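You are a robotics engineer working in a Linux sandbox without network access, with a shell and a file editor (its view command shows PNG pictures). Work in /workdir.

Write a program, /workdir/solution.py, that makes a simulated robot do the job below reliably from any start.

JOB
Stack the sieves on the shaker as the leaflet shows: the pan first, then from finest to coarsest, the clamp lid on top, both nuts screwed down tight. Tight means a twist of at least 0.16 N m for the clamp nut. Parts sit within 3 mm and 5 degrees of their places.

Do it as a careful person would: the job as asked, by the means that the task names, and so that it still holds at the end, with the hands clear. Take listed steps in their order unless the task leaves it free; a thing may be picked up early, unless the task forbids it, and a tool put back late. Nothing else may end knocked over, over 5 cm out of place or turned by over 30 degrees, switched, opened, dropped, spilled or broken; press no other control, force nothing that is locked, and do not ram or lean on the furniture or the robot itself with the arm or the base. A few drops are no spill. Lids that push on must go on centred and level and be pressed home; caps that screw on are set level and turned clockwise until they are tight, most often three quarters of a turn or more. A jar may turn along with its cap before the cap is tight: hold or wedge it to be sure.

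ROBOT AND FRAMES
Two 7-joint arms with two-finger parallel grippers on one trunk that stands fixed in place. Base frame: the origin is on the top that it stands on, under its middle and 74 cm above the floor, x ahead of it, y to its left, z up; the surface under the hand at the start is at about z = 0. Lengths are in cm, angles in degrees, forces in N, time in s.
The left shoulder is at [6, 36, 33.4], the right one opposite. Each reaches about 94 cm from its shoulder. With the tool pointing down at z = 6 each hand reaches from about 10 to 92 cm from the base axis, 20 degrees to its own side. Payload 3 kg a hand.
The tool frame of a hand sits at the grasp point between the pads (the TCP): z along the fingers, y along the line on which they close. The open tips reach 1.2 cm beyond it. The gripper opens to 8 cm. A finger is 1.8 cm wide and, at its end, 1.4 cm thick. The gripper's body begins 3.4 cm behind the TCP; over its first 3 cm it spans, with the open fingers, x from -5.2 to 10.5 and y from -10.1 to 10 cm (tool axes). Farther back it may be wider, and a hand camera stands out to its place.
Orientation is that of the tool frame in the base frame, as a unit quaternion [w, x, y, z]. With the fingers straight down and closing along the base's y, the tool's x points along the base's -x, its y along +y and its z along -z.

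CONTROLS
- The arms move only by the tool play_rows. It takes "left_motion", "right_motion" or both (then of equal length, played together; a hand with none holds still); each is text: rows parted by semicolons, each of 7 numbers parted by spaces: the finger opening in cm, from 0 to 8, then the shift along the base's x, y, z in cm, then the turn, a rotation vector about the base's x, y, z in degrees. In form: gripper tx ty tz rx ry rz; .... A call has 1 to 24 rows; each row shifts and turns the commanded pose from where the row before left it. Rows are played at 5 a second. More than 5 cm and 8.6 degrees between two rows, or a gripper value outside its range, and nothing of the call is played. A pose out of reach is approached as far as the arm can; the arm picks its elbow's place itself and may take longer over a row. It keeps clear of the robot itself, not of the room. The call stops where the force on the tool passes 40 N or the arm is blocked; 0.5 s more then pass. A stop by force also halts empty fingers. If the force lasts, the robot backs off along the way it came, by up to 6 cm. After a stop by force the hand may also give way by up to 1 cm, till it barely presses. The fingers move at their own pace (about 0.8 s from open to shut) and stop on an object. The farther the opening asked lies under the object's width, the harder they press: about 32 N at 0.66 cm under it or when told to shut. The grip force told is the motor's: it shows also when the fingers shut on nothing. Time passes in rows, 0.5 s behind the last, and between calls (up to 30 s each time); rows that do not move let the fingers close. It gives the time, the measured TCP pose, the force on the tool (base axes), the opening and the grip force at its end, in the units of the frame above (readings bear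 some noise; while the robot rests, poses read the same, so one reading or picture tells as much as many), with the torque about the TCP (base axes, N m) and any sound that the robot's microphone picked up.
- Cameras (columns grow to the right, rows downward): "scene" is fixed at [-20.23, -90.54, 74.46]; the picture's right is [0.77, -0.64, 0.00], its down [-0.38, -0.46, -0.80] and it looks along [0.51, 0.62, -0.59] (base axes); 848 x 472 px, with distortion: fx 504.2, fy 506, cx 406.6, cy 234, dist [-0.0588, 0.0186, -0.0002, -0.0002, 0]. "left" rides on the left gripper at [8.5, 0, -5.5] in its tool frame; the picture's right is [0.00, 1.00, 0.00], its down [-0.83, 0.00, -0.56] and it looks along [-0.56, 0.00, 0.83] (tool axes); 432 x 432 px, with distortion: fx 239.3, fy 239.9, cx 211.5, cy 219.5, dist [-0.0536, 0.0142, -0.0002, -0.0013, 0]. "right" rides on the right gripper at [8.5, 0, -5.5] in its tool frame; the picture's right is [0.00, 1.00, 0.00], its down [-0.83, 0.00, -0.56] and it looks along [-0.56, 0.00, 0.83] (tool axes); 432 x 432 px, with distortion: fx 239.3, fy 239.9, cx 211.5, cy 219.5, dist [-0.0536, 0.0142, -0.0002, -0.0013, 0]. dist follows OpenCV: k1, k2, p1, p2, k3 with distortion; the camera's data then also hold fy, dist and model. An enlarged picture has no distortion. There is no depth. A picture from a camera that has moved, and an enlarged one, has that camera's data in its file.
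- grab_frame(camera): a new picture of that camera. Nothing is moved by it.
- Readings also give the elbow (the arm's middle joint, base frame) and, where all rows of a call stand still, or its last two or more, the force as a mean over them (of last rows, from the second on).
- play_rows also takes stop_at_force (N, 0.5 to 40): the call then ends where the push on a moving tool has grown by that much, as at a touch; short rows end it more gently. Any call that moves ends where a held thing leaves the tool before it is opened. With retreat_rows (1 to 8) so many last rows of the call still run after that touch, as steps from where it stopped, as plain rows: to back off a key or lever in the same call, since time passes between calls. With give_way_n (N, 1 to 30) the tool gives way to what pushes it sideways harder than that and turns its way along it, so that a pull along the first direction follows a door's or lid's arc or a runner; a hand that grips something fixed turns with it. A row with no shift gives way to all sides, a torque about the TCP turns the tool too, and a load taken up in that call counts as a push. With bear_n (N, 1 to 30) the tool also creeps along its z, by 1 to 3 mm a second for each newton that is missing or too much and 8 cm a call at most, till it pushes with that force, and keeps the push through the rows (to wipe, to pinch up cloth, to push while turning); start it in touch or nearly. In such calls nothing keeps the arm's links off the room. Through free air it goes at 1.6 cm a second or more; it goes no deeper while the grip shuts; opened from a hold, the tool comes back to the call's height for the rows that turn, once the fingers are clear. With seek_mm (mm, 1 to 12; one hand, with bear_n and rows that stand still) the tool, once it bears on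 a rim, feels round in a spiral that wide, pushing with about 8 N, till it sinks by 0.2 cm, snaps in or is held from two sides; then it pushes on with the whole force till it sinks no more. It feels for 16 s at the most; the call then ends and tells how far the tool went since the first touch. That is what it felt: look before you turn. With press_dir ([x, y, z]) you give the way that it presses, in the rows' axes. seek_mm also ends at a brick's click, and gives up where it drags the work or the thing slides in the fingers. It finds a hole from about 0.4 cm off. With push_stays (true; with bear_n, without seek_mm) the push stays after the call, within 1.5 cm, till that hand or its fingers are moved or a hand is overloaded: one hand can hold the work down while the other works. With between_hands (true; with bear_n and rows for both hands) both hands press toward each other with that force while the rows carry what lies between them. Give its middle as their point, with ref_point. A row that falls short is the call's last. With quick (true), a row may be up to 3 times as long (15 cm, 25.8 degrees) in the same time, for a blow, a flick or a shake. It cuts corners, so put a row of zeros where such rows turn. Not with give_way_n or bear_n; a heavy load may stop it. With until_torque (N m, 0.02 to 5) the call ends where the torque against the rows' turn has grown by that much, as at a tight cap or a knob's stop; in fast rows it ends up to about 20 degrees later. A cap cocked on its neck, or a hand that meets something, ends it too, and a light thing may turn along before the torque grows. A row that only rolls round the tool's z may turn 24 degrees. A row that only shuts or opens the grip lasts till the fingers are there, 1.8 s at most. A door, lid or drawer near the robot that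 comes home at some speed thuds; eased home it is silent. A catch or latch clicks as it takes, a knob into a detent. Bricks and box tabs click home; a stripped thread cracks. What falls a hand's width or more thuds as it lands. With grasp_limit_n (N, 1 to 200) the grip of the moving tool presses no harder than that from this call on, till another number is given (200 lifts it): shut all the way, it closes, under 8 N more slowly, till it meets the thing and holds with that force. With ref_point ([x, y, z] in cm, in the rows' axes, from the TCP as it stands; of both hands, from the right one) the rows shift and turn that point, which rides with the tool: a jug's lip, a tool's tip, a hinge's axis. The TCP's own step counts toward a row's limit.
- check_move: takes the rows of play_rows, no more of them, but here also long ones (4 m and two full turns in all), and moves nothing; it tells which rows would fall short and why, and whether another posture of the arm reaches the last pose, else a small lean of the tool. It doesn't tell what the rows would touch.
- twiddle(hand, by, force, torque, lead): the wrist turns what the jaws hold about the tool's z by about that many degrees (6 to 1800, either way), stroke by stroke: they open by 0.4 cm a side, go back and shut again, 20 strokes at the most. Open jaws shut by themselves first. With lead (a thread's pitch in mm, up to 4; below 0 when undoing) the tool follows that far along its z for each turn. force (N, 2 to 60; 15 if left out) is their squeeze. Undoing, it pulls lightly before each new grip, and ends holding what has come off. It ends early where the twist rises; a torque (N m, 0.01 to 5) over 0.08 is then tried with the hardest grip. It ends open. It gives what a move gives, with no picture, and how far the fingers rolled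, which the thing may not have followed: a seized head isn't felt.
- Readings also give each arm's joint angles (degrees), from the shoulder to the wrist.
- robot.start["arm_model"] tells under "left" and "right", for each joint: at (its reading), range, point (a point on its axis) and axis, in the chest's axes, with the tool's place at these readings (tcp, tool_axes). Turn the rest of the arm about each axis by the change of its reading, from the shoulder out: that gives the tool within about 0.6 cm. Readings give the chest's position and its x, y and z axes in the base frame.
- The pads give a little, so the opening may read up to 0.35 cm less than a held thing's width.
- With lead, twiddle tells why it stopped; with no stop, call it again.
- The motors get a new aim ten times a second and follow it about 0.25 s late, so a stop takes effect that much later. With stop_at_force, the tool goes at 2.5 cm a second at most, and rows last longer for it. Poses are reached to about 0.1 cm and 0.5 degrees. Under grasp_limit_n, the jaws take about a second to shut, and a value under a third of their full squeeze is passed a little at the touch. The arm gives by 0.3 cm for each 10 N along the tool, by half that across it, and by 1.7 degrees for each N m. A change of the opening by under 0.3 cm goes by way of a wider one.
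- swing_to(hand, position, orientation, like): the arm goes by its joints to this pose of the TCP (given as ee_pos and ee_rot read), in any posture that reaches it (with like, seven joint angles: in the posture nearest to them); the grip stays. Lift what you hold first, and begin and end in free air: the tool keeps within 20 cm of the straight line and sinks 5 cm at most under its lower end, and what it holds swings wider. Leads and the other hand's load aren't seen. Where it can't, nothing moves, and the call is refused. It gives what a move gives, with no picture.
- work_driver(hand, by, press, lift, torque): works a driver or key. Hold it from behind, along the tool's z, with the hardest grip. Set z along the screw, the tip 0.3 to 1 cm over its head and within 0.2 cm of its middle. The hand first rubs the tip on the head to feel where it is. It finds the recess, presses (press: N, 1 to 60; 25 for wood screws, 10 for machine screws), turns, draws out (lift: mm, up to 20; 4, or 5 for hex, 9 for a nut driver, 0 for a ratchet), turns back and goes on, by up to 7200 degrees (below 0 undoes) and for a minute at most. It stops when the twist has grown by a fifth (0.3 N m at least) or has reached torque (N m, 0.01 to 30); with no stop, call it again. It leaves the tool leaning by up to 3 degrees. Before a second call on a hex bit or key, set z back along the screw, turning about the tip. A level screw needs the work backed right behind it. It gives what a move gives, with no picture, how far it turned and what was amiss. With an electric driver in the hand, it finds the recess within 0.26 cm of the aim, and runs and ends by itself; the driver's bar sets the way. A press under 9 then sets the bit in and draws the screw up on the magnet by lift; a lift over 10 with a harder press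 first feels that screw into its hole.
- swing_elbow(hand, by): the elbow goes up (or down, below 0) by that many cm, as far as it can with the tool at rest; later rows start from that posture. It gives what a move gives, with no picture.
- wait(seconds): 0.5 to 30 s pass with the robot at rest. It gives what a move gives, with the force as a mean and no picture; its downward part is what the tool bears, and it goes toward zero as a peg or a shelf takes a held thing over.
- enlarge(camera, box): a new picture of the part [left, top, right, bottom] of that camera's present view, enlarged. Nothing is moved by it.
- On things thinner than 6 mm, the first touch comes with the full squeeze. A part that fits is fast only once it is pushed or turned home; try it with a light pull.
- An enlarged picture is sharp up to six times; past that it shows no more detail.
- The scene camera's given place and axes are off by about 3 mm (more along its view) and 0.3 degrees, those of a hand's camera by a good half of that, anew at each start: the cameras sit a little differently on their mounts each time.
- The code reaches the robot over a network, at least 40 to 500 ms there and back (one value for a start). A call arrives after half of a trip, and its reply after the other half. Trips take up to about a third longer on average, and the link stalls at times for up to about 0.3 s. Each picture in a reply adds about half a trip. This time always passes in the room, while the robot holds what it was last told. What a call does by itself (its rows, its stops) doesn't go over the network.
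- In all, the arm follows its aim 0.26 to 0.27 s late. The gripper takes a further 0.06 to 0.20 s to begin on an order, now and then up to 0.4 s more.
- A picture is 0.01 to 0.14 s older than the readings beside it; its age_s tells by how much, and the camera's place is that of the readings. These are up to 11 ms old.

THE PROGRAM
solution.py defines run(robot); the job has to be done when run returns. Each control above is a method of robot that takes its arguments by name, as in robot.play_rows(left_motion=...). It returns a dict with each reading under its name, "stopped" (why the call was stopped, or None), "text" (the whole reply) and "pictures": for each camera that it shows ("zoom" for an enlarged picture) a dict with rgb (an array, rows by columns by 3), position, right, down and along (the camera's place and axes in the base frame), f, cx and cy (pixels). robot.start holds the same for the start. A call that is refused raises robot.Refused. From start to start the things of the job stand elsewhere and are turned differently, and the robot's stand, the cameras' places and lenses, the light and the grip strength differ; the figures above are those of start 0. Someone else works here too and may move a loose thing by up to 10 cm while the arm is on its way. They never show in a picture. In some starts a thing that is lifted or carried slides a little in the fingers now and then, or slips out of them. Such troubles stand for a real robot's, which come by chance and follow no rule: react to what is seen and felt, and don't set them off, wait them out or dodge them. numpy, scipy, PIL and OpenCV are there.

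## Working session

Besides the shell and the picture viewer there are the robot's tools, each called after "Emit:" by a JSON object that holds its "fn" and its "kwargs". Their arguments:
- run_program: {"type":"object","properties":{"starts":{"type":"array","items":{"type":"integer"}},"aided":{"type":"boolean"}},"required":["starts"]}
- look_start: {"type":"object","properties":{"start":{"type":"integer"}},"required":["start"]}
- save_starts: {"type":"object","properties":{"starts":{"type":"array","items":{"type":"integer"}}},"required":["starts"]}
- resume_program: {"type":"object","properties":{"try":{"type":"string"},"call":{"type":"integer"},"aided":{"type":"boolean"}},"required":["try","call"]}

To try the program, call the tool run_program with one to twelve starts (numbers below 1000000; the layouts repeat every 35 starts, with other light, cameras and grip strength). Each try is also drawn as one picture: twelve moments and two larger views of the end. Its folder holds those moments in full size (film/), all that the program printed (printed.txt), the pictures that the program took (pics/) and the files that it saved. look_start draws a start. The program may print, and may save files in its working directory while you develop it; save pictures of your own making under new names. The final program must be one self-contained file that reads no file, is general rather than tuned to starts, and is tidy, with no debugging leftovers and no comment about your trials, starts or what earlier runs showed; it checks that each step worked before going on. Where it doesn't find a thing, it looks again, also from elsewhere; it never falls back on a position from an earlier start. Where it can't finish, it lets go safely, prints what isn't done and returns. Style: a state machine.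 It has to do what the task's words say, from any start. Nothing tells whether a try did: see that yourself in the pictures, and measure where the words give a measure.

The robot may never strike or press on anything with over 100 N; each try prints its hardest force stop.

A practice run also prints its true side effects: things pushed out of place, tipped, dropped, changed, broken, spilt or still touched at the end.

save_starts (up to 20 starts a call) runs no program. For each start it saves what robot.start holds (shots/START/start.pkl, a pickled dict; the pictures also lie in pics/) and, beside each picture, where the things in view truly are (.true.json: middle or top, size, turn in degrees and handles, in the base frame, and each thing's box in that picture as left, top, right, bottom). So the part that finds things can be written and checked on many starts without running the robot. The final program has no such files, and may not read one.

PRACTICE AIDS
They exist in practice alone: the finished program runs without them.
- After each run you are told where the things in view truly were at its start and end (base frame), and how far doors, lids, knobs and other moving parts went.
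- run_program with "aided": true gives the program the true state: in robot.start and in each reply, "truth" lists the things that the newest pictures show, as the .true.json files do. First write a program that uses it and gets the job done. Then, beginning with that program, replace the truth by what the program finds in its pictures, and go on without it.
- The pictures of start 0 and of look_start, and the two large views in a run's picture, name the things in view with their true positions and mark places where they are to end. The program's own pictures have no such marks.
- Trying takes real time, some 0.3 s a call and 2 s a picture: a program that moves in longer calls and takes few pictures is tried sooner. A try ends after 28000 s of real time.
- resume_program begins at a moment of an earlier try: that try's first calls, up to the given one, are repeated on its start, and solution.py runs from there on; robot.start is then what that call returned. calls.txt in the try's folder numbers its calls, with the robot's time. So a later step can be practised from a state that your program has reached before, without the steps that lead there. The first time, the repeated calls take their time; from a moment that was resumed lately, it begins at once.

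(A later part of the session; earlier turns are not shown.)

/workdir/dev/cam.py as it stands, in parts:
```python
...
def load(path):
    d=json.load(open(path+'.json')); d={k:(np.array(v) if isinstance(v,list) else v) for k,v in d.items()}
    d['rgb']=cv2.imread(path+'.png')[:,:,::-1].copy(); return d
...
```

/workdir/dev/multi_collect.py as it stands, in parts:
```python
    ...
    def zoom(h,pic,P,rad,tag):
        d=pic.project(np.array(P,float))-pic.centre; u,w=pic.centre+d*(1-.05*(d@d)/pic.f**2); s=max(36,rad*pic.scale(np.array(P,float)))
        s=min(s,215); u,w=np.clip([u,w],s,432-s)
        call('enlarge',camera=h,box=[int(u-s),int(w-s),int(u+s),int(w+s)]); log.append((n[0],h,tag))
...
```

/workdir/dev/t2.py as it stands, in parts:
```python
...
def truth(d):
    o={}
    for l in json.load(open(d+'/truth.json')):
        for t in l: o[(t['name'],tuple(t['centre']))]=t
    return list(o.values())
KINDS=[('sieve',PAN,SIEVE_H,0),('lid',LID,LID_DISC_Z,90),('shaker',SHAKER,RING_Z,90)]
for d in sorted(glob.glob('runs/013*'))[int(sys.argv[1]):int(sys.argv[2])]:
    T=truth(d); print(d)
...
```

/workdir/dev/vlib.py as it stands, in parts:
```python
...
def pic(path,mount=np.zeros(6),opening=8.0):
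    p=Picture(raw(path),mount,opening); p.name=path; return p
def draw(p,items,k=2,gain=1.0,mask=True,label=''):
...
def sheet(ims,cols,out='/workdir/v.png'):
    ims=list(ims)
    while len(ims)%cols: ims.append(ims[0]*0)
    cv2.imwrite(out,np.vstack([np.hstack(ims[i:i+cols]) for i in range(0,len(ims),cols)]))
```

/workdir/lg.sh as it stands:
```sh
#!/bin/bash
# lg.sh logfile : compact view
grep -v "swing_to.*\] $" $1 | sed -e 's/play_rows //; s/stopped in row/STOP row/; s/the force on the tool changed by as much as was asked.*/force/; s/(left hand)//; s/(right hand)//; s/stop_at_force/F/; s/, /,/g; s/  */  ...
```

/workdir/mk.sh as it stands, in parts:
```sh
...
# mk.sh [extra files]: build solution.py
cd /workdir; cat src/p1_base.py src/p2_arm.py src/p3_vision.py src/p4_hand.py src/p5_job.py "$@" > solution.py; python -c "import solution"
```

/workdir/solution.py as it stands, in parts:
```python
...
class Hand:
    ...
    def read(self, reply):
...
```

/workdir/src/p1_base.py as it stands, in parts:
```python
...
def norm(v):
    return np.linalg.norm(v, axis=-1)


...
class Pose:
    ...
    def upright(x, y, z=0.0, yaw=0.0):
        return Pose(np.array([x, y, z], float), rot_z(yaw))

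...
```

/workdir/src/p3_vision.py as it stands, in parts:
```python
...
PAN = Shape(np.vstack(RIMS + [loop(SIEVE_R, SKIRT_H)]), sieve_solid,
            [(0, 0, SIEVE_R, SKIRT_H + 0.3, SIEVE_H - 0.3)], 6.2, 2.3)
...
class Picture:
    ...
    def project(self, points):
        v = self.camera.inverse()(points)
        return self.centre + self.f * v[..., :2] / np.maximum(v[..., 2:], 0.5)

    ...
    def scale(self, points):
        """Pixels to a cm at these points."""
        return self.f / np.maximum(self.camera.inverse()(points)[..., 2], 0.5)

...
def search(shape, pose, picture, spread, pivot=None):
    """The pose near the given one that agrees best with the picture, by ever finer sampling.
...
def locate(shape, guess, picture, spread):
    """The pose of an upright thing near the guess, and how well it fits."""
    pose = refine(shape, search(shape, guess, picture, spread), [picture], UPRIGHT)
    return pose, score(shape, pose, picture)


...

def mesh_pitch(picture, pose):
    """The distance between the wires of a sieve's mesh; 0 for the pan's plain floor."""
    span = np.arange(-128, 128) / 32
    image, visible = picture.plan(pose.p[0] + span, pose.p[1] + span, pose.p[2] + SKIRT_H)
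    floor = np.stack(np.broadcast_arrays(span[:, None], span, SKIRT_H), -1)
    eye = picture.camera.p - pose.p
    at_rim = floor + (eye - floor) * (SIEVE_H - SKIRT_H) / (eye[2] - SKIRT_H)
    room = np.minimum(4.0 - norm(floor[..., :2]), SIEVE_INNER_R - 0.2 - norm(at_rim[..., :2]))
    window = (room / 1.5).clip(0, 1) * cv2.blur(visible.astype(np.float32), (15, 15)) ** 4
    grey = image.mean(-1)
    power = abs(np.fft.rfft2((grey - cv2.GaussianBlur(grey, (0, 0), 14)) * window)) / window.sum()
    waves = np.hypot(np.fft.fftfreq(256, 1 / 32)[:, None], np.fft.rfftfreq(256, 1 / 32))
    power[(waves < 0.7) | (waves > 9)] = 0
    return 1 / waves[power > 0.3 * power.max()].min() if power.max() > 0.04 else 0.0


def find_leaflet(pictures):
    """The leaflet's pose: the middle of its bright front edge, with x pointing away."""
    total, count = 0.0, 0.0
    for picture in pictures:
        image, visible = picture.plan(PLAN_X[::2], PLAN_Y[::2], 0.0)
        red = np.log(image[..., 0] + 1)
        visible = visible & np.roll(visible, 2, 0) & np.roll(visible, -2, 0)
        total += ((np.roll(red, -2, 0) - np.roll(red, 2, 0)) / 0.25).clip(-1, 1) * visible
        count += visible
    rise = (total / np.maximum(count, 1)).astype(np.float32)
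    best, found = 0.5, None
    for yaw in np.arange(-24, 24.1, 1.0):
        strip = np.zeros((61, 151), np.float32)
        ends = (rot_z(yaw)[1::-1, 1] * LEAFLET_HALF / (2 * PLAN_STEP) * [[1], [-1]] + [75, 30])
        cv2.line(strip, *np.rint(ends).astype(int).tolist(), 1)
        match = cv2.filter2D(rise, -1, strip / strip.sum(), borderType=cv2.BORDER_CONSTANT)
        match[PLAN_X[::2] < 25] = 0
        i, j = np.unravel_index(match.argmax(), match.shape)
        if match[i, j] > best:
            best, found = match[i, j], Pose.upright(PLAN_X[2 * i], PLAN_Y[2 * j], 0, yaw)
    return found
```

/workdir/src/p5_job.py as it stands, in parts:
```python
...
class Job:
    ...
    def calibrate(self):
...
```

Emit:
{"fn": "run_program", "kwargs": {"starts": [0,1,2,4,5,6,7,8,9,10,11,12]}}

```text
start 0: the program ran to its end; ended at 1041 s after 571 calls; force stops 0; side effects: none; picture: runs/027_start0/film.png
truly, at the start (base frame, cm): sieve pan middle [19.5, -21.3, 1.9], turned -130.0 degrees; finest sieve middle [28.7, 24.0, 1.9], turned 113.0 degrees; fine sieve middle [43.4, -34.3, 1.9], turned 100.0 degrees; coarsest sieve middle [18.7, -54.2, 1.9], turned 140.0 degrees; clamp lid middle [50.0, 15.2, 2.1], turned 68.0 degrees; clamp nut middle [46.3, -61.1, 1.0], turned 87.0 degrees; clamp nut middle [45.3, -46.8, 1.0], turned -25.0 degrees; leaflet middle [63.5, -23.4, 13.3], turned -94.0 degrees
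truly, at the end (base frame, cm): sieve pan middle [35.0, -15.0, 7.2], turned 0.0 degrees; finest sieve middle [35.0, -15.0, 10.2], turned -161.0 degrees; fine sieve middle [35.0, -15.0, 13.2], turned -173.0 degrees; coarse sieve middle [34.9, -15.0, 16.2], turned 4.0 degrees; coarsest sieve middle [35.0, -15.1, 19.2], turned -112.0 degrees; clamp lid middle [35.0, -15.1, 22.4], turned -90.0 degrees; clamp nut middle [35.1, -24.0, 23.4], turned -49.0 degrees; clamp nut middle [35.1, -6.1, 23.4], turned 42.0 degrees
GRASP: the right hand did not get through (stopped in row 9 (right hand): the held thing left the tool; the commanded pose is now the measured one)
GRASP: the sieve with wires 5.6 mm apart is not in the fingers

start 1: the program ran to its end; ended at 934 s after 457 calls; force stops 0; side effects: none; picture: runs/027_start1/film.png
truly, at the start (base frame, cm): sieve pan middle [22.6, -5.8, 1.9], turned -95.0 degrees; finest sieve middle [18.5, 51.1, 1.9], turned -80.0 degrees; fine sieve middle [37.6, -12.4, 1.9], turned -55.0 degrees; coarse sieve middle [18.4, 23.3, 1.9], turned -46.0 degrees; coarsest sieve middle [20.9, -24.9, 1.9], turned 92.0 degrees; clamp lid middle [36.5, 47.0, 2.1], turned -90.0 degrees; clamp nut middle [47.6, 1.3, 1.0], turned -125.0 degrees; clamp nut middle [51.3, -26.2, 1.0], turned 109.0 degrees; leaflet middle [67.1, 14.3, 13.3], turned -91.0 degrees
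truly, at the end (base frame, cm): sieve pan middle [35.0, 14.9, 7.2], turned 150.0 degrees; finest sieve middle [35.1, 15.0, 13.2], turned 165.0 degrees; fine sieve middle [35.0, 15.0, 10.2], turned 159.0 degrees; coarse sieve middle [35.1, 14.9, 16.2], turned 42.0 degrees; coarsest sieve middle [35.1, 15.0, 19.2], turned 13.0 degrees; clamp lid middle [35.0, 15.0, 22.4], turned 90.0 degrees; clamp nut middle [34.8, 23.8, 23.4], turned -179.0 degrees; clamp nut middle [34.9, 6.1, 23.4], turned -137.0 degrees
PLAN: neither arm can take the nut to its place

start 2: the program ran to its end; ended at 548 s after 404 calls; force stops 0; side effects: sieve pan is still touched; picture: runs/027_start2/film.png
truly, at the start (base frame, cm): sieve pan middle [32.3, -12.9, 1.9], turned 56.0 degrees; finest sieve middle [19.9, 41.9, 1.9], turned 110.0 degrees; fine sieve middle [47.4, -20.5, 1.9], turned 82.0 degrees; coarse sieve middle [14.9, 22.3, 1.9], turned -95.0 degrees; coarsest sieve middle [27.3, -37.7, 1.9], turned 162.0 degrees; clamp lid middle [44.8, 26.0, 2.1], turned -58.0 degrees; clamp nut middle [38.7, -38.9, 1.0], turned 44.0 degrees; clamp nut middle [45.8, -3.1, 1.0], turned 170.0 degrees; leaflet middle [66.9, 5.0, 13.3], turned -90.0 degrees
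truly, at the end (base frame, cm): sieve pan middle [31.9, -20.0, 10.8], turned 117.0 degrees; finest sieve middle [34.9, 5.0, 7.2], turned -92.0 degrees; fine sieve middle [34.9, 5.0, 10.2], turned -34.0 degrees; coarse sieve middle [35.0, 5.1, 13.2], turned -13.0 degrees; coarsest sieve middle [35.0, 5.2, 16.2], turned -137.0 degrees; clamp lid middle [44.8, 26.0, 2.1], turned -58.0 degrees; clamp nut middle [38.7, -38.9, 1.0], turned 44.0 degrees; clamp nut middle [45.8, -3.1, 1.0], turned 170.0 degrees; leaflet middle [66.9, 5.0, 13.3], turned -90.0 degrees
SEAT: the right hand did not get through (stopped in row 6 (right hand): the force on the tool changed by as much as was asked; the commanded pose now lies on the row's line, as far along as the tool got)
GRASP: the right hand did not get through (stopped in row 9 (right hand): the held thing left the tool; the commanded pose is now the measured one)
SEAT: the sieve with wires 14.1 mm apart does not lie in the fingers as it should
GRASP: the sieve with wires 14.1 mm apart does not lie in the fingers as it should
GRASP: the sieve with wires 14.1 mm apart does not lie in the fingers as it should
CARRY: the sieve with wires 14.1 mm apart does not lie in the fingers as it should

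start 4: the program ran to its end; ended at 1015 s after 486 calls; force stops 1, the hardest at 40 N; side effects: none; picture: runs/027_start4/film.png
truly, at the start (base frame, cm): sieve pan middle [17.0, 11.2, 1.9], turned 149.0 degrees; finest sieve middle [26.1, 46.0, 1.9], turned 178.0 degrees; fine sieve middle [45.2, -10.5, 1.9], turned 91.0 degrees; coarse sieve middle [22.7, 29.7, 1.9], turned 92.0 degrees; coarsest sieve middle [14.5, -12.3, 1.9], turned 11.0 degrees; clamp lid middle [43.3, 38.8, 2.1], turned -95.0 degrees; clamp nut middle [53.8, -41.2, 1.0], turned 175.0 degrees; clamp nut middle [34.8, -19.9, 1.0], turned 93.0 degrees; leaflet middle [66.0, 15.2, 13.3], turned -93.0 degrees
truly, at the end (base frame, cm): sieve pan middle [35.0, 10.0, 7.2], turned 33.0 degrees; finest sieve middle [35.0, 10.0, 13.2], turned -120.0 degrees; fine sieve middle [35.0, 10.1, 10.2], turned 4.0 degrees; coarse sieve middle [35.0, 10.0, 16.2], turned 163.0 degrees; coarsest sieve middle [35.1, 9.9, 19.2], turned -7.0 degrees; clamp lid middle [35.1, 9.9, 22.4], turned 90.0 degrees; clamp nut middle [34.9, 1.0, 23.4], turned -116.0 degrees; clamp nut middle [35.1, 18.7, 23.4], turned -48.0 degrees
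GRASP: the left hand did not get through (stopped in row 2 (left hand): the force on the tool passed its limit at 40 N (the readings are from after the stop); the commanded pose is now the measured one)
SEAT: the left hand did not get through (stopped in row 7 (left hand): the force on the tool changed by as much as was asked; the commanded pose now lies on the row's line, as far along as the tool got)
SET_DOWN: the left hand did not get through (stopped in row 4 (left hand): the force on the tool changed by as much as was asked; the commanded pose now lies on the row's line, as far along as the tool got)

start 5: the program ran to its end; ended at 947 s after 478 calls; force stops 0; side effects: none; picture: runs/027_start5/film.png
truly, at the start (base frame, cm): finest sieve middle [27.2, 56.8, 1.9], turned 145.0 degrees; fine sieve middle [44.5, -7.3, 1.9], turned -30.0 degrees; coarse sieve middle [29.9, 32.1, 1.9], turned -103.0 degrees; clamp lid middle [46.9, 40.6, 2.1], turned -95.0 degrees; clamp nut middle [44.4, -19.2, 1.0], turned -180.0 degrees; clamp nut middle [34.1, -21.0, 1.0], turned -120.0 degrees; leaflet middle [66.3, 10.1, 13.3], turned -90.0 degrees
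truly, at the end (base frame, cm): sieve pan middle [35.0, 10.0, 7.2], turned 152.0 degrees; finest sieve middle [35.0, 10.1, 10.2], turned 36.0 degrees; fine sieve middle [35.0, 10.1, 13.2], turned -16.0 degrees; coarse sieve middle [35.1, 10.0, 16.2], turned -129.0 degrees; coarsest sieve middle [35.1, 9.9, 19.2], turned 33.0 degrees; clamp lid middle [35.1, 9.9, 22.4], turned 90.0 degrees; clamp nut middle [35.0, 19.0, 23.4], turned 90.0 degrees; clamp nut middle [34.8, 1.2, 23.4], turned 167.0 degrees
GRASP: the right hand did not get through (stopped in row 3 (right hand): the force on the tool changed by as much as was asked; the commanded pose now lies on the row's line, as far along as the tool got)
GRASP: the right hand did not get through (stopped in row 9 (right hand): the held thing left the tool; the commanded pose is now the measured one)

start 6: the program ran to its end; ended at 1091 s after 443 calls; force stops 0; side effects: none; picture: runs/027_start6/film.png
truly, at the start (base frame, cm): sieve pan middle [16.0, 2.9, 1.9], turned -48.0 degrees; fine sieve middle [31.9, -27.6, 1.9], turned -121.0 degrees; coarse sieve middle [27.7, 43.8, 1.9], turned 56.0 degrees; coarsest sieve middle [14.6, -17.4, 1.9], turned -145.0 degrees; clamp lid middle [49.5, 47.6, 2.1], turned -89.0 degrees; clamp nut middle [31.1, -15.3, 1.0], turned 46.0 degrees; clamp nut middle [52.5, -17.5, 1.0], turned -167.0 degrees; leaflet middle [52.6, 9.7, 13.3], turned -84.0 degrees
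truly, at the end (base frame, cm): sieve pan middle [30.0, 20.0, 7.2], turned -18.0 degrees; finest sieve middle [30.1, 20.0, 10.2], turned -155.0 degrees; fine sieve middle [30.1, 20.0, 13.2], turned -95.0 degrees; coarse sieve middle [30.2, 20.0, 16.2], turned 13.0 degrees; coarsest sieve middle [30.1, 20.0, 19.2], turned 159.0 degrees; clamp lid middle [30.1, 20.1, 22.4], turned 90.0 degrees; clamp nut middle [29.8, 28.7, 23.4], turned -152.0 degrees; clamp nut middle [29.8, 11.2, 23.4], turned -172.0 degrees

start 7: the program ran to its end; ended at 531 s after 301 calls; force stops 1, the hardest at 40 N; side effects: sieve is still touched; picture: runs/027_start7/film.png
truly, at the start (base frame, cm): sieve pan middle [15.7, -9.5, 1.9], turned -137.0 degrees; finest sieve middle [29.8, 49.0, 1.9], turned -169.0 degrees; fine sieve middle [53.2, -28.1, 1.9], turned -179.0 degrees; coarse sieve middle [25.2, 24.1, 1.9], turned 0.0 degrees; coarsest sieve middle [29.4, -39.2, 1.9], turned 118.0 degrees; clamp lid middle [47.2, 42.6, 2.1], turned -87.0 degrees; clamp nut middle [43.1, -22.6, 1.0], turned -51.0 degrees; clamp nut middle [46.1, -10.3, 1.0], turned 106.0 degrees; leaflet middle [67.1, 1.9, 13.3], turned -90.0 degrees
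truly, at the end (base frame, cm): sieve pan middle [35.0, 4.9, 7.2], turned 9.0 degrees; finest sieve middle [35.2, 5.3, 15.9], turned 176.0 degrees; fine sieve middle [53.2, -28.1, 1.9], turned -179.0 degrees; coarse sieve middle [25.2, 24.1, 1.9], turned 0.0 degrees; coarsest sieve middle [29.4, -39.2, 1.9], turned 118.0 degrees; clamp lid middle [47.2, 42.6, 2.1], turned -87.0 degrees; clamp nut middle [43.1, -22.6, 1.0], turned -51.0 degrees; clamp nut middle [46.1, -10.3, 1.0], turned 106.0 degrees; leaflet middle [67.1, 1.9, 13.3], turned -90.0 degrees
SEAT: the left hand did not get through (stopped in row 7 (left hand): the force on the tool changed by as much as was asked; the commanded pose now lies on the row's line, as far along as the tool got)
SEAT: the left hand did not get through (stopped in row 8 (left hand): the force on the tool passed its limit at 40 N (the readings are from after the stop); the commanded pose is now the measured one)
SEAT: the left hand did not get through (stopped in row 8 (left hand): the force on the tool changed by as much as was asked; the commanded pose now lies on the row's line, as far along as the tool got)
SET_DOWN: the left hand did not get through (stopped in row 5 (left hand): the force on the tool changed by as much as was asked; the commanded pose now lies on the row's line, as far along as the tool got)
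SEAT: the left hand did not get through (stopped in row 7 (left hand): the force on the tool changed by as much as was asked; the commanded pose now lies on the row's line, as far along as the tool got)
SEAT: the left hand did not get through (stopped in row 8 (left hand): the force on the tool changed by as much as was asked; the commanded pose now lies on the row's line, as far along as the tool got)

start 8: the program ran to its end; ended at 1045 s after 583 calls; force stops 0; side effects: none; picture: runs/027_start8/film.png
truly, at the start (base frame, cm): sieve pan middle [50.7, -59.1, 1.9], turned -121.0 degrees; finest sieve middle [27.7, 20.2, 1.9], turned 9.0 degrees; fine sieve middle [26.8, -38.1, 1.9], turned -111.0 degrees; coarse sieve middle [17.6, 5.3, 1.9], turned 0.0 degrees; coarsest sieve middle [15.5, -56.0, 1.9], turned 33.0 degrees; clamp lid middle [50.2, 22.3, 2.1], turned -133.0 degrees; clamp nut middle [39.3, -56.8, 1.0], turned -110.0 degrees; clamp nut middle [42.1, -44.7, 1.0], turned 144.0 degrees; leaflet middle [65.6, -18.2, 13.3], turned -86.0 degrees
truly, at the end (base frame, cm): sieve pan middle [34.9, -15.0, 7.2], turned -47.0 degrees; finest sieve middle [34.9, -15.0, 10.2], turned 139.0 degrees; fine sieve middle [34.9, -15.0, 13.2], turned -106.0 degrees; coarse sieve middle [34.9, -15.0, 16.2], turned -21.0 degrees; coarsest sieve middle [34.9, -15.0, 19.2], turned 164.0 degrees; clamp lid middle [35.0, -15.1, 22.4], turned 90.0 degrees; clamp nut middle [35.2, -23.8, 23.4], turned -12.0 degrees; clamp nut middle [35.0, -6.0, 23.4], turned 80.0 degrees
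SEAT: the pan does not lie in the fingers as it should
GRASP: the right hand did not get through (stopped in row 2 (right hand): the force on the tool changed by as much as was asked; the commanded pose now lies on the row's line, as far along as the tool got)

start 9: the program ran to its end; ended at 1547 s after 970 calls; force stops 0; side effects: none; picture: runs/027_start9/film.png
truly, at the start (base frame, cm): sieve pan middle [21.7, -2.9, 1.9], turned 111.0 degrees; finest sieve middle [33.2, 45.3, 1.9], turned -35.0 degrees; fine sieve middle [44.1, -8.0, 1.9], turned 42.0 degrees; coarse sieve middle [12.2, 15.4, 1.9], turned -157.0 degrees; coarsest sieve middle [29.8, -28.5, 1.9], turned 173.0 degrees; clamp lid middle [55.5, 50.7, 2.1], turned -79.0 degrees; clamp nut middle [53.5, -26.3, 1.0], turned -43.0 degrees; clamp nut middle [32.2, -2.4, 1.0], turned 177.0 degrees; leaflet middle [67.0, 14.2, 13.3], turned -89.0 degrees
truly, at the end (base frame, cm): sieve pan middle [34.9, 15.0, 7.2], turned -138.0 degrees; finest sieve middle [34.9, 15.1, 10.2], turned -125.0 degrees; fine sieve middle [34.9, 15.1, 13.2], turned -180.0 degrees; coarse sieve middle [34.9, 15.2, 16.2], turned -115.0 degrees; coarsest sieve middle [34.9, 15.0, 19.2], turned -159.0 degrees; clamp lid middle [35.0, 15.0, 22.4], turned -90.0 degrees; clamp nut middle [34.9, 23.7, 23.4], turned -136.0 degrees; clamp nut middle [34.8, 6.2, 23.4], turned -175.0 degrees
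SEAT: the lid does not go in
SEAT: the lid does not go in
SEAT: the lid does not go in

start 10: the program ran to its end; ended at 1109 s after 507 calls; force stops 0; side effects: none; picture: runs/027_start10/film.png
truly, at the start (base frame, cm): sieve pan middle [20.5, 2.6, 1.9], turned 8.0 degrees; finest sieve middle [18.3, 21.8, 1.9], turned -137.0 degrees; fine sieve middle [49.3, -10.8, 1.9], turned -94.0 degrees; coarse sieve middle [26.8, 39.0, 1.9], turned -179.0 degrees; coarsest sieve middle [20.5, -18.7, 1.9], turned -135.0 degrees; clamp lid middle [48.0, 47.8, 2.1], turned 90.0 degrees; clamp nut middle [42.3, -25.9, 1.0], turned 153.0 degrees; clamp nut middle [32.6, -28.8, 1.0], turned -85.0 degrees; leaflet middle [66.8, 21.3, 13.3], turned -91.0 degrees
truly, at the end (base frame, cm): sieve pan middle [35.0, 15.0, 7.2], turned 99.0 degrees; finest sieve middle [35.0, 15.1, 10.2], turned 92.0 degrees; fine sieve middle [35.1, 15.1, 13.2], turned -159.0 degrees; coarse sieve middle [35.1, 15.0, 16.2], turned 162.0 degrees; coarsest sieve middle [35.1, 15.0, 19.2], turned 157.0 degrees; clamp lid middle [35.0, 14.9, 22.4], turned 90.0 degrees; clamp nut middle [34.9, 6.3, 23.4], turned 140.0 degrees; clamp nut middle [35.0, 24.0, 23.4], turned 98.0 degrees
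GRASP: the pan is not in the fingers
GRASP: the right hand did not get through (stopped in row 3 (right hand): the force on the tool changed by as much as was asked; the commanded pose now lies on the row's line, as far along as the tool got)

start 11: the program ran to its end; ended at 628 s after 404 calls; force stops 0; side effects: none; picture: runs/027_start11/film.png
truly, at the start (base frame, cm): sieve pan middle [26.2, -13.3, 1.9], turned 31.0 degrees; finest sieve middle [23.5, 38.4, 1.9], turned 85.0 degrees; fine sieve middle [54.1, -18.5, 1.9], turned -175.0 degrees; coarse sieve middle [10.0, 17.9, 1.9], turned 48.0 degrees; coarsest sieve middle [32.2, -32.7, 1.9], turned 172.0 degrees; clamp lid middle [40.7, 34.5, 2.1], turned 89.0 degrees; clamp nut middle [11.0, -9.1, 1.0], turned -153.0 degrees; clamp nut middle [44.4, 3.4, 1.0], turned 50.0 degrees; leaflet middle [60.0, 15.3, 13.3], turned -87.0 degrees
truly, at the end (base frame, cm): sieve pan middle [30.0, 5.1, 19.2], turned -22.0 degrees; clamp lid middle [30.1, 5.0, 22.4], turned -90.0 degrees; clamp nut middle [14.1, -10.1, 1.0], turned -166.0 degrees; clamp nut middle [44.4, 3.4, 1.0], turned 50.0 degrees
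CARRY: the right arm finds no free way
CARRY: the right arm finds no free way
SET_DOWN: the right hand did not get through (stopped in row 4 (right hand): the force on the tool changed by as much as was asked; the commanded pose now lies on the row's line, as far along as the tool got)
SET_DOWN: the right hand did not get through (stopped in row 4 (right hand): the force on the tool changed by as much as was asked; the commanded pose now lies on the row's line, as far along as the tool got)
GRASP: the sieve with wires 14.1 mm apart is not in the fingers
GRASP: the left hand did not get through (stopped in row 10 (left hand): the held thing left the tool; the commanded pose is now the measured one)

start 12: the program ran to its end; ended at 1048 s after 542 calls; force stops 0; side effects: none; picture: runs/027_start12/film.png
truly, at the start (base frame, cm): finest sieve middle [21.2, 41.4, 1.9], turned -86.0 degrees; fine sieve middle [48.8, -30.1, 1.9], turned -61.0 degrees; coarse sieve middle [15.5, 23.5, 1.9], turned 105.0 degrees; coarsest sieve middle [23.4, -38.3, 1.9], turned -105.0 degrees; clamp lid middle [49.1, 43.0, 2.1], turned -87.0 degrees; clamp nut middle [37.6, -28.6, 1.0], turned -16.0 degrees; clamp nut middle [47.7, -44.8, 1.0], turned -39.0 degrees
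truly, at the end (base frame, cm): sieve pan middle [35.0, 5.0, 7.2], turned 50.0 degrees; finest sieve middle [34.9, 5.0, 10.2], turned -111.0 degrees; fine sieve middle [35.0, 4.9, 13.2], turned -27.0 degrees; coarse sieve middle [35.0, 5.0, 16.2], turned -15.0 degrees; coarsest sieve middle [35.0, 5.0, 19.2], turned 69.0 degrees; clamp lid middle [35.0, 4.9, 22.4], turned -90.0 degrees; clamp nut middle [35.2, 13.8, 23.4], turned 8.0 degrees; clamp nut middle [35.0, -3.6, 23.4], turned 84.0 degrees
GRASP: the right hand did not get through (stopped in row 3 (right hand): the force on the tool changed by as much as was asked; the commanded pose now lies on the row's line, as far along as the tool got)
PLAN: neither arm can take the nut to its place
```

```bash
cd /workdir; cat > dev/t10.py <<'EOF'
exec(open('/workdir/dev/vlib.py').read())
import pickle
L=pickle.load(open('dev/layouts.pkl','rb'))
def cases(pattern):
  for d in sorted(glob.glob(pattern)):
    k=int(d.split('start')[-1])%35
    T=[t for t in L[k]['things'] if 'sieve' in t['name']]
    n=int(sorted(glob.glob(d+'/st_*calibrate.pkl'))[0].split('st_')[-1][:4])
    fs=sorted(glob.glob(d+'/pics/*zoom.png'))
    for f in [f for f in fs if int(os.path.basename(f)[:3])<=n+12]:
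        p=pic(f)
        for t in T:
            c=np.array(t['centre'],float)
            if norm(p.project(c)-216)<40 and p.scale(c)<45:
                S,sc=locate(PAN,Pose.upright(*c[:2]),p,np.array([.8,.8,.3,0,0,0]))
                if sc>.6: yield d,t['name'],p,S
if __name__=='__main__':
  R={};ims=[]
  for d,name,p,S in cases('runs/027*'):
    m=mesh_pitch(p,S); R.setdefault(name,[]).append('%s:%.2f'%(d.split('start')[-1],m))
    good={'sieve pan':0,'finest sieve':.159,'fine sieve':.296,'coarse sieve':.56,'coarsest sieve':1.05}[name]
    if abs(m-good)>.1*good+.01: ims.append(cv2.resize(draw(p,[],1,gain=1.3,mask=False,label='%s %s %.2f'%(d[-2:],name,m)),(330,330)))
  for k,v in R.items(): print(k,' '.join(v))
  sheet(ims[:8],4)
EOF
python dev/t10.py
```

```text
finest sieve 0:0.16 1:0.30 10:0.16 11:0.17 12:0.26 2:0.16 4:0.45 5:0.16 7:0.16 8:0.16 9:0.16
sieve pan 0:0.00 1:0.00 10:0.00 11:1.41 2:1.41 4:0.00 6:0.00 7:0.00 8:0.00 9:0.00
fine sieve 0:0.30 1:0.30 10:0.30 11:0.31 2:0.30 4:0.30 5:0.30 6:0.30 7:0.30 8:0.30 9:0.30
coarsest sieve 0:1.02 1:1.14 10:1.13 11:1.13 12:1.10 2:1.10 4:1.13 6:1.11 7:1.05 8:1.11 9:1.13
coarse sieve 1:0.57 10:0.57 11:0.57 12:0.56 2:0.57 4:0.57 5:0.56 6:0.59 7:0.57 8:0.57 9:0.57
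```

View /workdir/v.png

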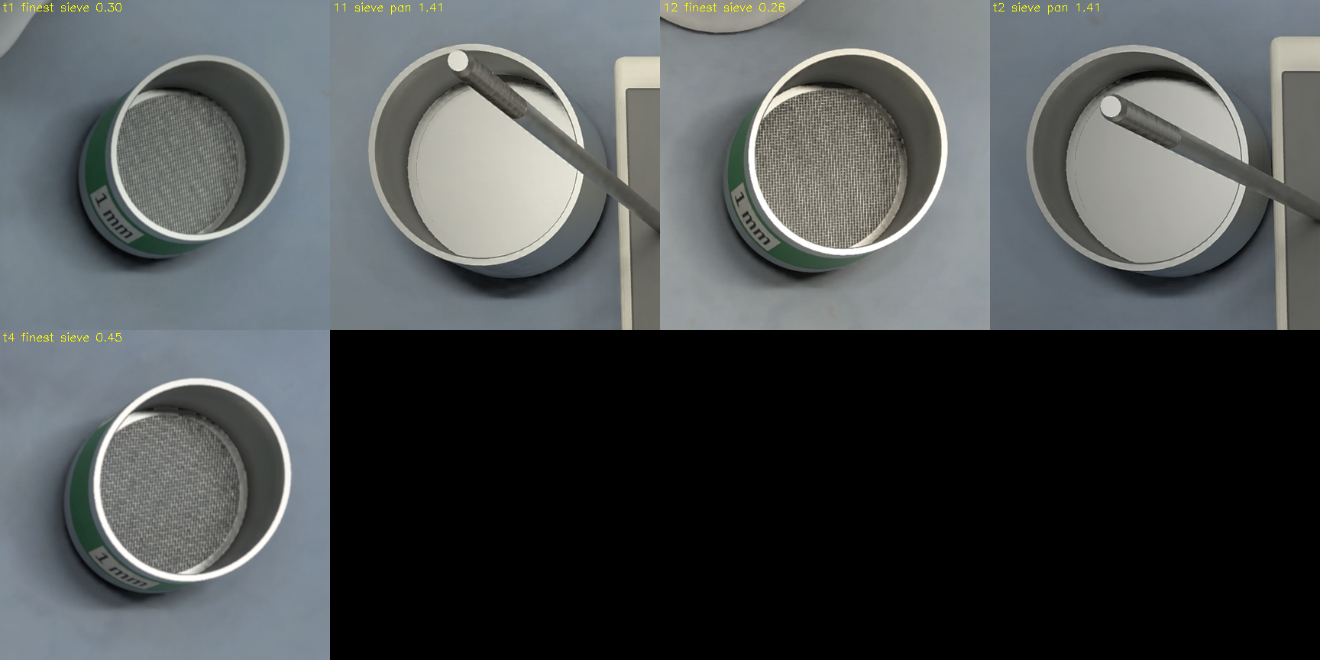

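```bash
cd /workdir && python - <<'EOF'
s=open('src/p3_vision.py').read()
a=s.index("    power = abs(np.fft.rfft2((grey"); b=s.index("def find_leaflet")
s=s[:a]+'''    ripple = np.fft.fft2((grey / cv2.GaussianBlur(grey, (0, 0), 14) - 1) * window) / window.sum()
    power = cv2.dilate(abs(np.fft.fftshift(ripple))[1:, 1:], np.ones((3, 3)))
    grid = np.minimum(power, np.rot90(power))       # wires run both ways; moire and rods do not
    waves = np.hypot(*np.ogrid[-127:128, -127:128]) / 8
    grid[(waves < 0.6) | (waves > 9)] = 0
    if grid.max() < 0.008:
        return 0.0
    first = waves[grid > 0.5 * grid.max()].min()
    ring = (waves < first + 0.3) & (grid > 0.5 * grid.max())
    return 1 / waves[ring].mean()


'''+s[b:]
open('src/p3_vision.py','w').write(s)
EOF
cat > dev/t11.py <<'EOF'
__name__='x'; exec(open('/workdir/dev/t10.py').read())
src=open('src/p3_vision.py').read(); src=src[src.index('def mesh_pitch'):src.index('def find_leaflet')].replace('if grid.max() < 0.008:\n        return 0.0','').replace('return 1 / waves[ring].mean()','return 1 / waves[ring].mean(), grid.max()'); exec(src)
R={}
def more():
  for d in sorted(glob.glob('runs/013*')):
    T=[t for l in json.load(open(d+'/truth.json')) for t in l if 'sieve' in t['name']]
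    for f in sorted(glob.glob(d+'/pics/*zoom.png')):
        p=pic(f)
        for t in T:
            c=np.array(t['centre'],float)
            if norm(p.project(c)-216)<40:
                yield d,t['name'],p,locate(PAN,Pose.upright(*c[:2]),p,np.array([.8,.8,.3,0,0,0]))[0]; break
for d,name,p,S in itertools.chain(cases('runs/027*'),more()):
    m,g=mesh_pitch(p,S); R.setdefault(name,[]).append((m,g))
for k,v in R.items():
    v=np.array(v); print(k,len(v),'pitch',np.sort(v[:,0])[[0,1,2,-3,-2,-1]].round(2),'power',np.sort(v[:,1])[[0,1,2,len(v)//2,-3,-2,-1]].round(4))
EOF
python dev/t11.py
```

```text
finest sieve 23 pitch [0.16 0.16 0.16 0.16 0.16 0.88] power [0.0035 0.0065 0.0068 0.0327 0.0489 0.0593 0.0738]
sieve pan 22 pitch [1.28 1.29 1.3  1.45 1.46 1.49] power [0.0001 0.0001 0.0001 0.0002 0.0004 0.0016 0.0016]
fine sieve 23 pitch [0.29 0.29 0.29 0.3  0.3  0.3 ] power [0.0126 0.0181 0.0201 0.0349 0.0496 0.061  0.0615]
coarsest sieve 23 pitch [0.5  0.99 0.99 1.13 1.13 1.15] power [0.0159 0.0186 0.0224 0.0298 0.0423 0.0465 0.051 ]
coarse sieve 23 pitch [0.53 0.53 0.54 0.57 0.58 0.58] power [0.0221 0.0238 0.0262 0.0371 0.0458 0.0471 0.0508]
```

```bash
cd /workdir && ./lg.sh runs/027_start7/log.txt 200 | awk '/plan sieve/{f=1} f' | grep -vE "^ #[0-9]+ [0-9]+s [lr] p.*err" | head -42 | cut -c1-220
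```

```text
 plan sieve with wires 1.6 mm apart left grip [-1.66 -5.12 2.38] pick [29.54 49.15 -0.19] r[ 0. 0. 45.] [-66. -2. 25. 157. 3. 59. 1.] place [34.99 5.02 8.28] r[ -0.1 0. -79.9] [ 50. 4. -1. 117. -17. 9
APPROACH begins after call 132
 pick [29.85 48.97 0.06] r[ 0. 0. 45.]
GRASP begins after call 137
 #139 204s l {'F': 6} p[26.31,52.52,2.83] F[0.1,0.0,-0.4] T[0.0,0.0,0.0] w3.0 q[-62,17,19,155,-6,44,9]   err [ 0.06 -0.04 -0.12] [0.35 0.04 0.23]
 #142 208s l p[26.24,52.61,2.94] F[-0.3,-0.8,0.1] T[0.0,-0.1,-0.02] w0.39 q[-62,17,19,155,-6,44,8] 
 grip [-1.48 -5.08 2.49] [-0.03 0.11 -0.28] w 0.39 score 0.92
 grip [-1.55 -5.06 2.55] [-0.33 0.25 -0.47] w 0.39 score 0.93
CARRY begins after call 147
 grip [-1.61 -5.13 1.82] [ 0.25 -8.08 -0.09] w 0.39 score 0.94
SEAT begins after call 152
 #154 232s l {'F': 8} p[39.89,5.82,17.46] F[0.1,1.7,0.7] T[-0.28,0.08,-0.05] w0.39 q[52,19,-2,118,-19,82,-21] ["STOP row 7 : force  err [-0.15 0.09 4.96] [-0.21 0.37 0.19]
 !! seat Trouble("the left hand did not get through (STOP row 7 : force
RECOVER begins after call 154
 #156 239s l {'F': 15} p[39.99,5.79,30.61] F[-0.4,0.1,-2.2] T[0.05,-0.03,0.0] w0.39 q[52,9,-1,111,-20,99,-25]   err [ 0.15 -0.09 -0.28] [ 0.34 -0.06 0.22]
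CARRY begins after call 156
 grip [-1.62 -5.19 2.02] [0.47 1.9 0.42] w 0.39 score 0.95
SET_DOWN begins after call 162
 #163 254s l {'F': 6} p[26.52,44.8,3.69] F[0.1,-0.9,-2.0] T[0.04,0.03,-0.01] w0.39 q[-73,21,44,157,-24,53,17]   err [ 0.12 -0.05 0.07] [-0.06 0.26 0.07]
 #164 256s l {'F': 4} p[26.37,44.95,3.22] F[0.6,-0.1,-0.2] T[0.03,-0.03,0.03] w0.39 q[-73,23,43,157,-26,52,18] ["STOP row 5 : force  err [-0.03 0.1 0.8 ] [-0.23 -0.28 0.03]
 #165 258s l p[26.36,44.95,3.22] F[-0.9,-0.2,0.5] T[0.0,0.03,-0.02] w2.98 q[-73,23,43,157,-26,52,18] 
 #166 260s l {'F': 6} p[26.25,44.98,6.23] F[-0.4,-0.6,-0.1] T[0.01,0.01,-0.02] w2.98 q[-77,14,50,159,-17,55,11]   err [-0.11 0.03 0.01] [0. 0. 0.]
CHOOSE begins after call 167
 plan sieve with wires 1.6 mm apart left grip [-1.66 -5.12 2.38] pick [28. 40. 0.] r[ 0. 0. -10.] [-14. -6. 0. 162. -16. 57. -11.] place [34.99 5.02 8.28] r[ -0.1 0. -79.9] [ 50. 4. -1. 117. -17. 90. 
APPROACH begins after call 167
 pick [27.87 40.15 0.11] r[ 0. 0. -10.]
GRASP begins after call 170
 #172 274s l {'F': 6} p[28.75,45.2,3.07] F[0.1,0.0,-0.3] T[0.03,0.01,-0.01] w2.98 q[-14,14,-1,160,-22,41,-5]   err [-0.01 0.08 0.09] [ 0.16 -0.07 0.26]
 #174 277s l p[28.76,45.09,2.95] F[0.8,-0.1,0.1] T[-0.05,-0.02,0.04] w0.44 q[-14,14,-1,160,-22,41,-5] 
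 grip [-1.6 -5.12 1.61] [ 0.59 -7.95 0.22] w 0.44 score 0.97
 grip [-1.63 -5.17 1.75] [ 1. -6.85 0.53] w 0.44 score 0.96
CARRY begins after call 179
 grip [-1.64 -5.18 1.76] [ 1.22 -6.81 0.7 ] w 0.44 score 0.93
SEAT begins after call 185
 #187 303s l {'F': 8} p[40.05,5.98,15.36] F[0.3,0.0,-1.2] T[-0.01,-0.06,0.03] w0.44 q[51,20,-1,120,-21,78,-19] ['stops so far: 1,the hardest at 40 N','STOP row 8 : the force on the tool passed its lim
 !! seat Trouble('the left hand did not get through (STOP row 8 : the force on the tool passed its limit at 40 N (the readings are from after the stop); the commanded pose is now the measured one)')
RECOVER begins after call 187
 #189 312s l {'F': 15} p[40.1,6.0,30.89] F[-0.8,-0.2,-0.6] T[0.0,-0.06,-0.01] w0.44 q[50,7,0,113,-20,96,-25] ['stops so far: 1,the hardest at 40 N']  err [0.04 0.01 0.02] [0. 0. 0.]
CARRY begins after call 189
 #190 314s swing_to l p[47.43,10.64,31.54] F[0.0,-0.3,-0.5] T[0.04,-0.01,-0.03] w0.44 q[42,1,-6,118,-10,80,-22] ['stops so far: 1,the hardest at 40 N']
 #191 315s swing_to l p[55.13,18.17,34.78] F[0.7,0.7,-0.2] T[0.02,-0.05,0.0] w0.44 q[21,-5,-1,122,0,63,-20] ['stops so far: 1,the hardest at 40 N']
 #192 317s swing_to l p[45.16,37.0,20.22] F[-0.1,-0.5,-1.5] T[0.07,0.01,-0.03] w0.44 q[10,-4,-11,141,-2,64,-10] ['stops so far: 1,the hardest at 40 N']
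```

```bash
cd /workdir && cat > dev/grips.py <<'EOF'
import glob,re,sys,numpy as np
num=lambda s:[float(x) for x in re.findall(r'-?\d+\.?\d*',s)]
for f in sorted(glob.glob(sys.argv[1]+'/log.txt')):
    out=[];cur=None
    for l in open(f):
        if l.startswith('  plan'):
            g=num(re.search(r'grip \[(.*?)\]',l).group(1)); lean=abs(np.degrees(np.arctan2(g[0],g[2])))
            cur=dict(name=l.split()[1][:3],lean=round(lean),g=np.array(g),v=[]); out.append(cur)
        elif l.startswith('  grip') and cur:
            v=num(l); cur['v'].append(np.r_[np.array(v[:3])-cur['g'],v[3:6],v[-1]])
        elif '!!' in l and cur: cur['name']+='!'
    s=''
    for c in out:
        if c['name'].startswith('nut') or not c['v']: continue
        v=np.array(c['v']); i=np.abs(v[:,4]).argmax(); j=np.linalg.norm(v[:,:3]-v[0,:3],axis=1).argmax()
        s+=' | %s%s ry %.0f>%.0f d%.2f n%d'%(c['name'],c['lean'] or '',v[0,4],v[i,4],np.linalg.norm(v[j,:3]-v[0,:3]),len(v))
    print(f.split('/')[1][4:],s)
EOF
python dev/grips.py 'runs/027*'
```

```text
start0  | pan ry 0>0 d0.08 n5 | sie ry 0>-0 d0.13 n5 | sie! ry 0>0 d0.00 n1 | sie ry 0>1 d0.07 n5 | sie! ry 0>0 d0.00 n1 | sie ry 1>1 d0.10 n5 | sie35 ry 1>-9 d0.57 n14 | lid ry 0>0 d0.06 n6
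start1  | pan ry -0>-1 d0.08 n5 | sie ry 0>-0 d0.10 n5 | sie ry 0>0 d0.10 n5 | sie ry 0>1 d0.06 n5 | sie ry 2>2 d0.26 n5 | lid!22 ry -1>-1 d0.05 n6
start10  | pan! ry 3>3 d0.00 n1 | pan ry 0>1 d0.09 n5 | sie ry 0>-3 d0.64 n6 | sie ry 0>0 d0.04 n5 | sie35 ry -0>-7 d0.54 n6 | sie ry 1>-1 d0.27 n5 | lid ry 0>-1 d0.04 n6
start11  | sie ry 0>2 d0.14 n5 | sie ry 0>0 d0.04 n5 | sie!!!!35 ry -9>-9 d0.41 n5 | sie ry 0>1 d0.04 n5 | sie35 ry -1>1 d0.17 n5 | pan ry 0>0 d0.03 n5 | lid ry -0>-0 d0.03 n6
start12  | pan ry 0>-1 d0.30 n11 | sie ry 2>2 d0.06 n5 | sie ry 0>0 d0.04 n5 | sie22 ry 0>1 d0.12 n5 | sie ry 0>0 d0.05 n5 | lid! ry -0>-0 d0.05 n8
start2  | sie ry -0>1 d0.06 n5 | sie ry 0>1 d0.06 n5 | sie22 ry 0>2 d0.30 n5 | sie!35 ry -5>-9 d0.56 n4 | sie!35 ry 1>1 d0.00 n1 | sie35 ry 0>-9 d0.85 n7 | sie! ry 0>1 d0.07 n5 | sie! ry 0>0 d0.00 n1 | sie!! ry 0>0 d0.00 n1
start4  | pan ry -0>-0 d0.05 n5 | sie ry 0>0 d0.08 n5 | sie!!35 ry 0>-10 d0.94 n5 | sie ry 0>0 d0.07 n5 | sie22 ry -0>0 d0.05 n5 | sie ry 0>0 d0.14 n5 | lid ry 0>1 d0.04 n6
start5  | pan ry 1>1 d0.27 n5 | sie22 ry 0>3 d0.16 n5 | sie! ry 0>0 d0.00 n1 | sie ry 0>0 d0.05 n6 | sie35 ry -0>1 d0.13 n5 | sie ry 1>1 d0.05 n5 | lid ry 0>0 d0.03 n6
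start6  | pan ry 0>1 d0.11 n5 | sie22 ry 0>-1 d0.16 n5 | sie22 ry 0>0 d0.14 n5 | sie35 ry 0>1 d0.25 n5 | sie22 ry -0>0 d0.04 n5 | lid22 ry -1>-1 d0.02 n6
start7  | pan ry 1>1 d0.36 n6 | sie!35 ry 0>-8 d0.68 n4 | sie!35 ry -8>-8 d0.19 n4 | sie!!35 ry -7>-7 d0.16 n5 | sie!35 ry -6>-7 d0.29 n4 | sie!35 ry -6>-7 d0.19 n3
start8  | pan! ry -0>-0 d0.06 n5 | pan ry 0>0 d0.07 n5 | sie ry 0>-0 d0.03 n5 | sie35 ry -7>-8 d0.75 n15 | sie ry 0>-0 d0.12 n5 | sie35 ry -6>-9 d0.38 n7 | lid ry -0>-0 d0.04 n6
start9  | pan ry 0>1 d0.12 n5 | sie22 ry 0>1 d0.14 n5 | sie ry 1>2 d0.11 n5 | sie ry 0>0 d0.04 n5 | sie35 ry -8>-8 d0.44 n13 | lid! ry -0>-2 d0.13 n21 | lid! ry 0>-3 d0.30 n21 | lid! ry 0>-2 d0.15 n21 | lid ry 0>-1 d0.06 n8
```

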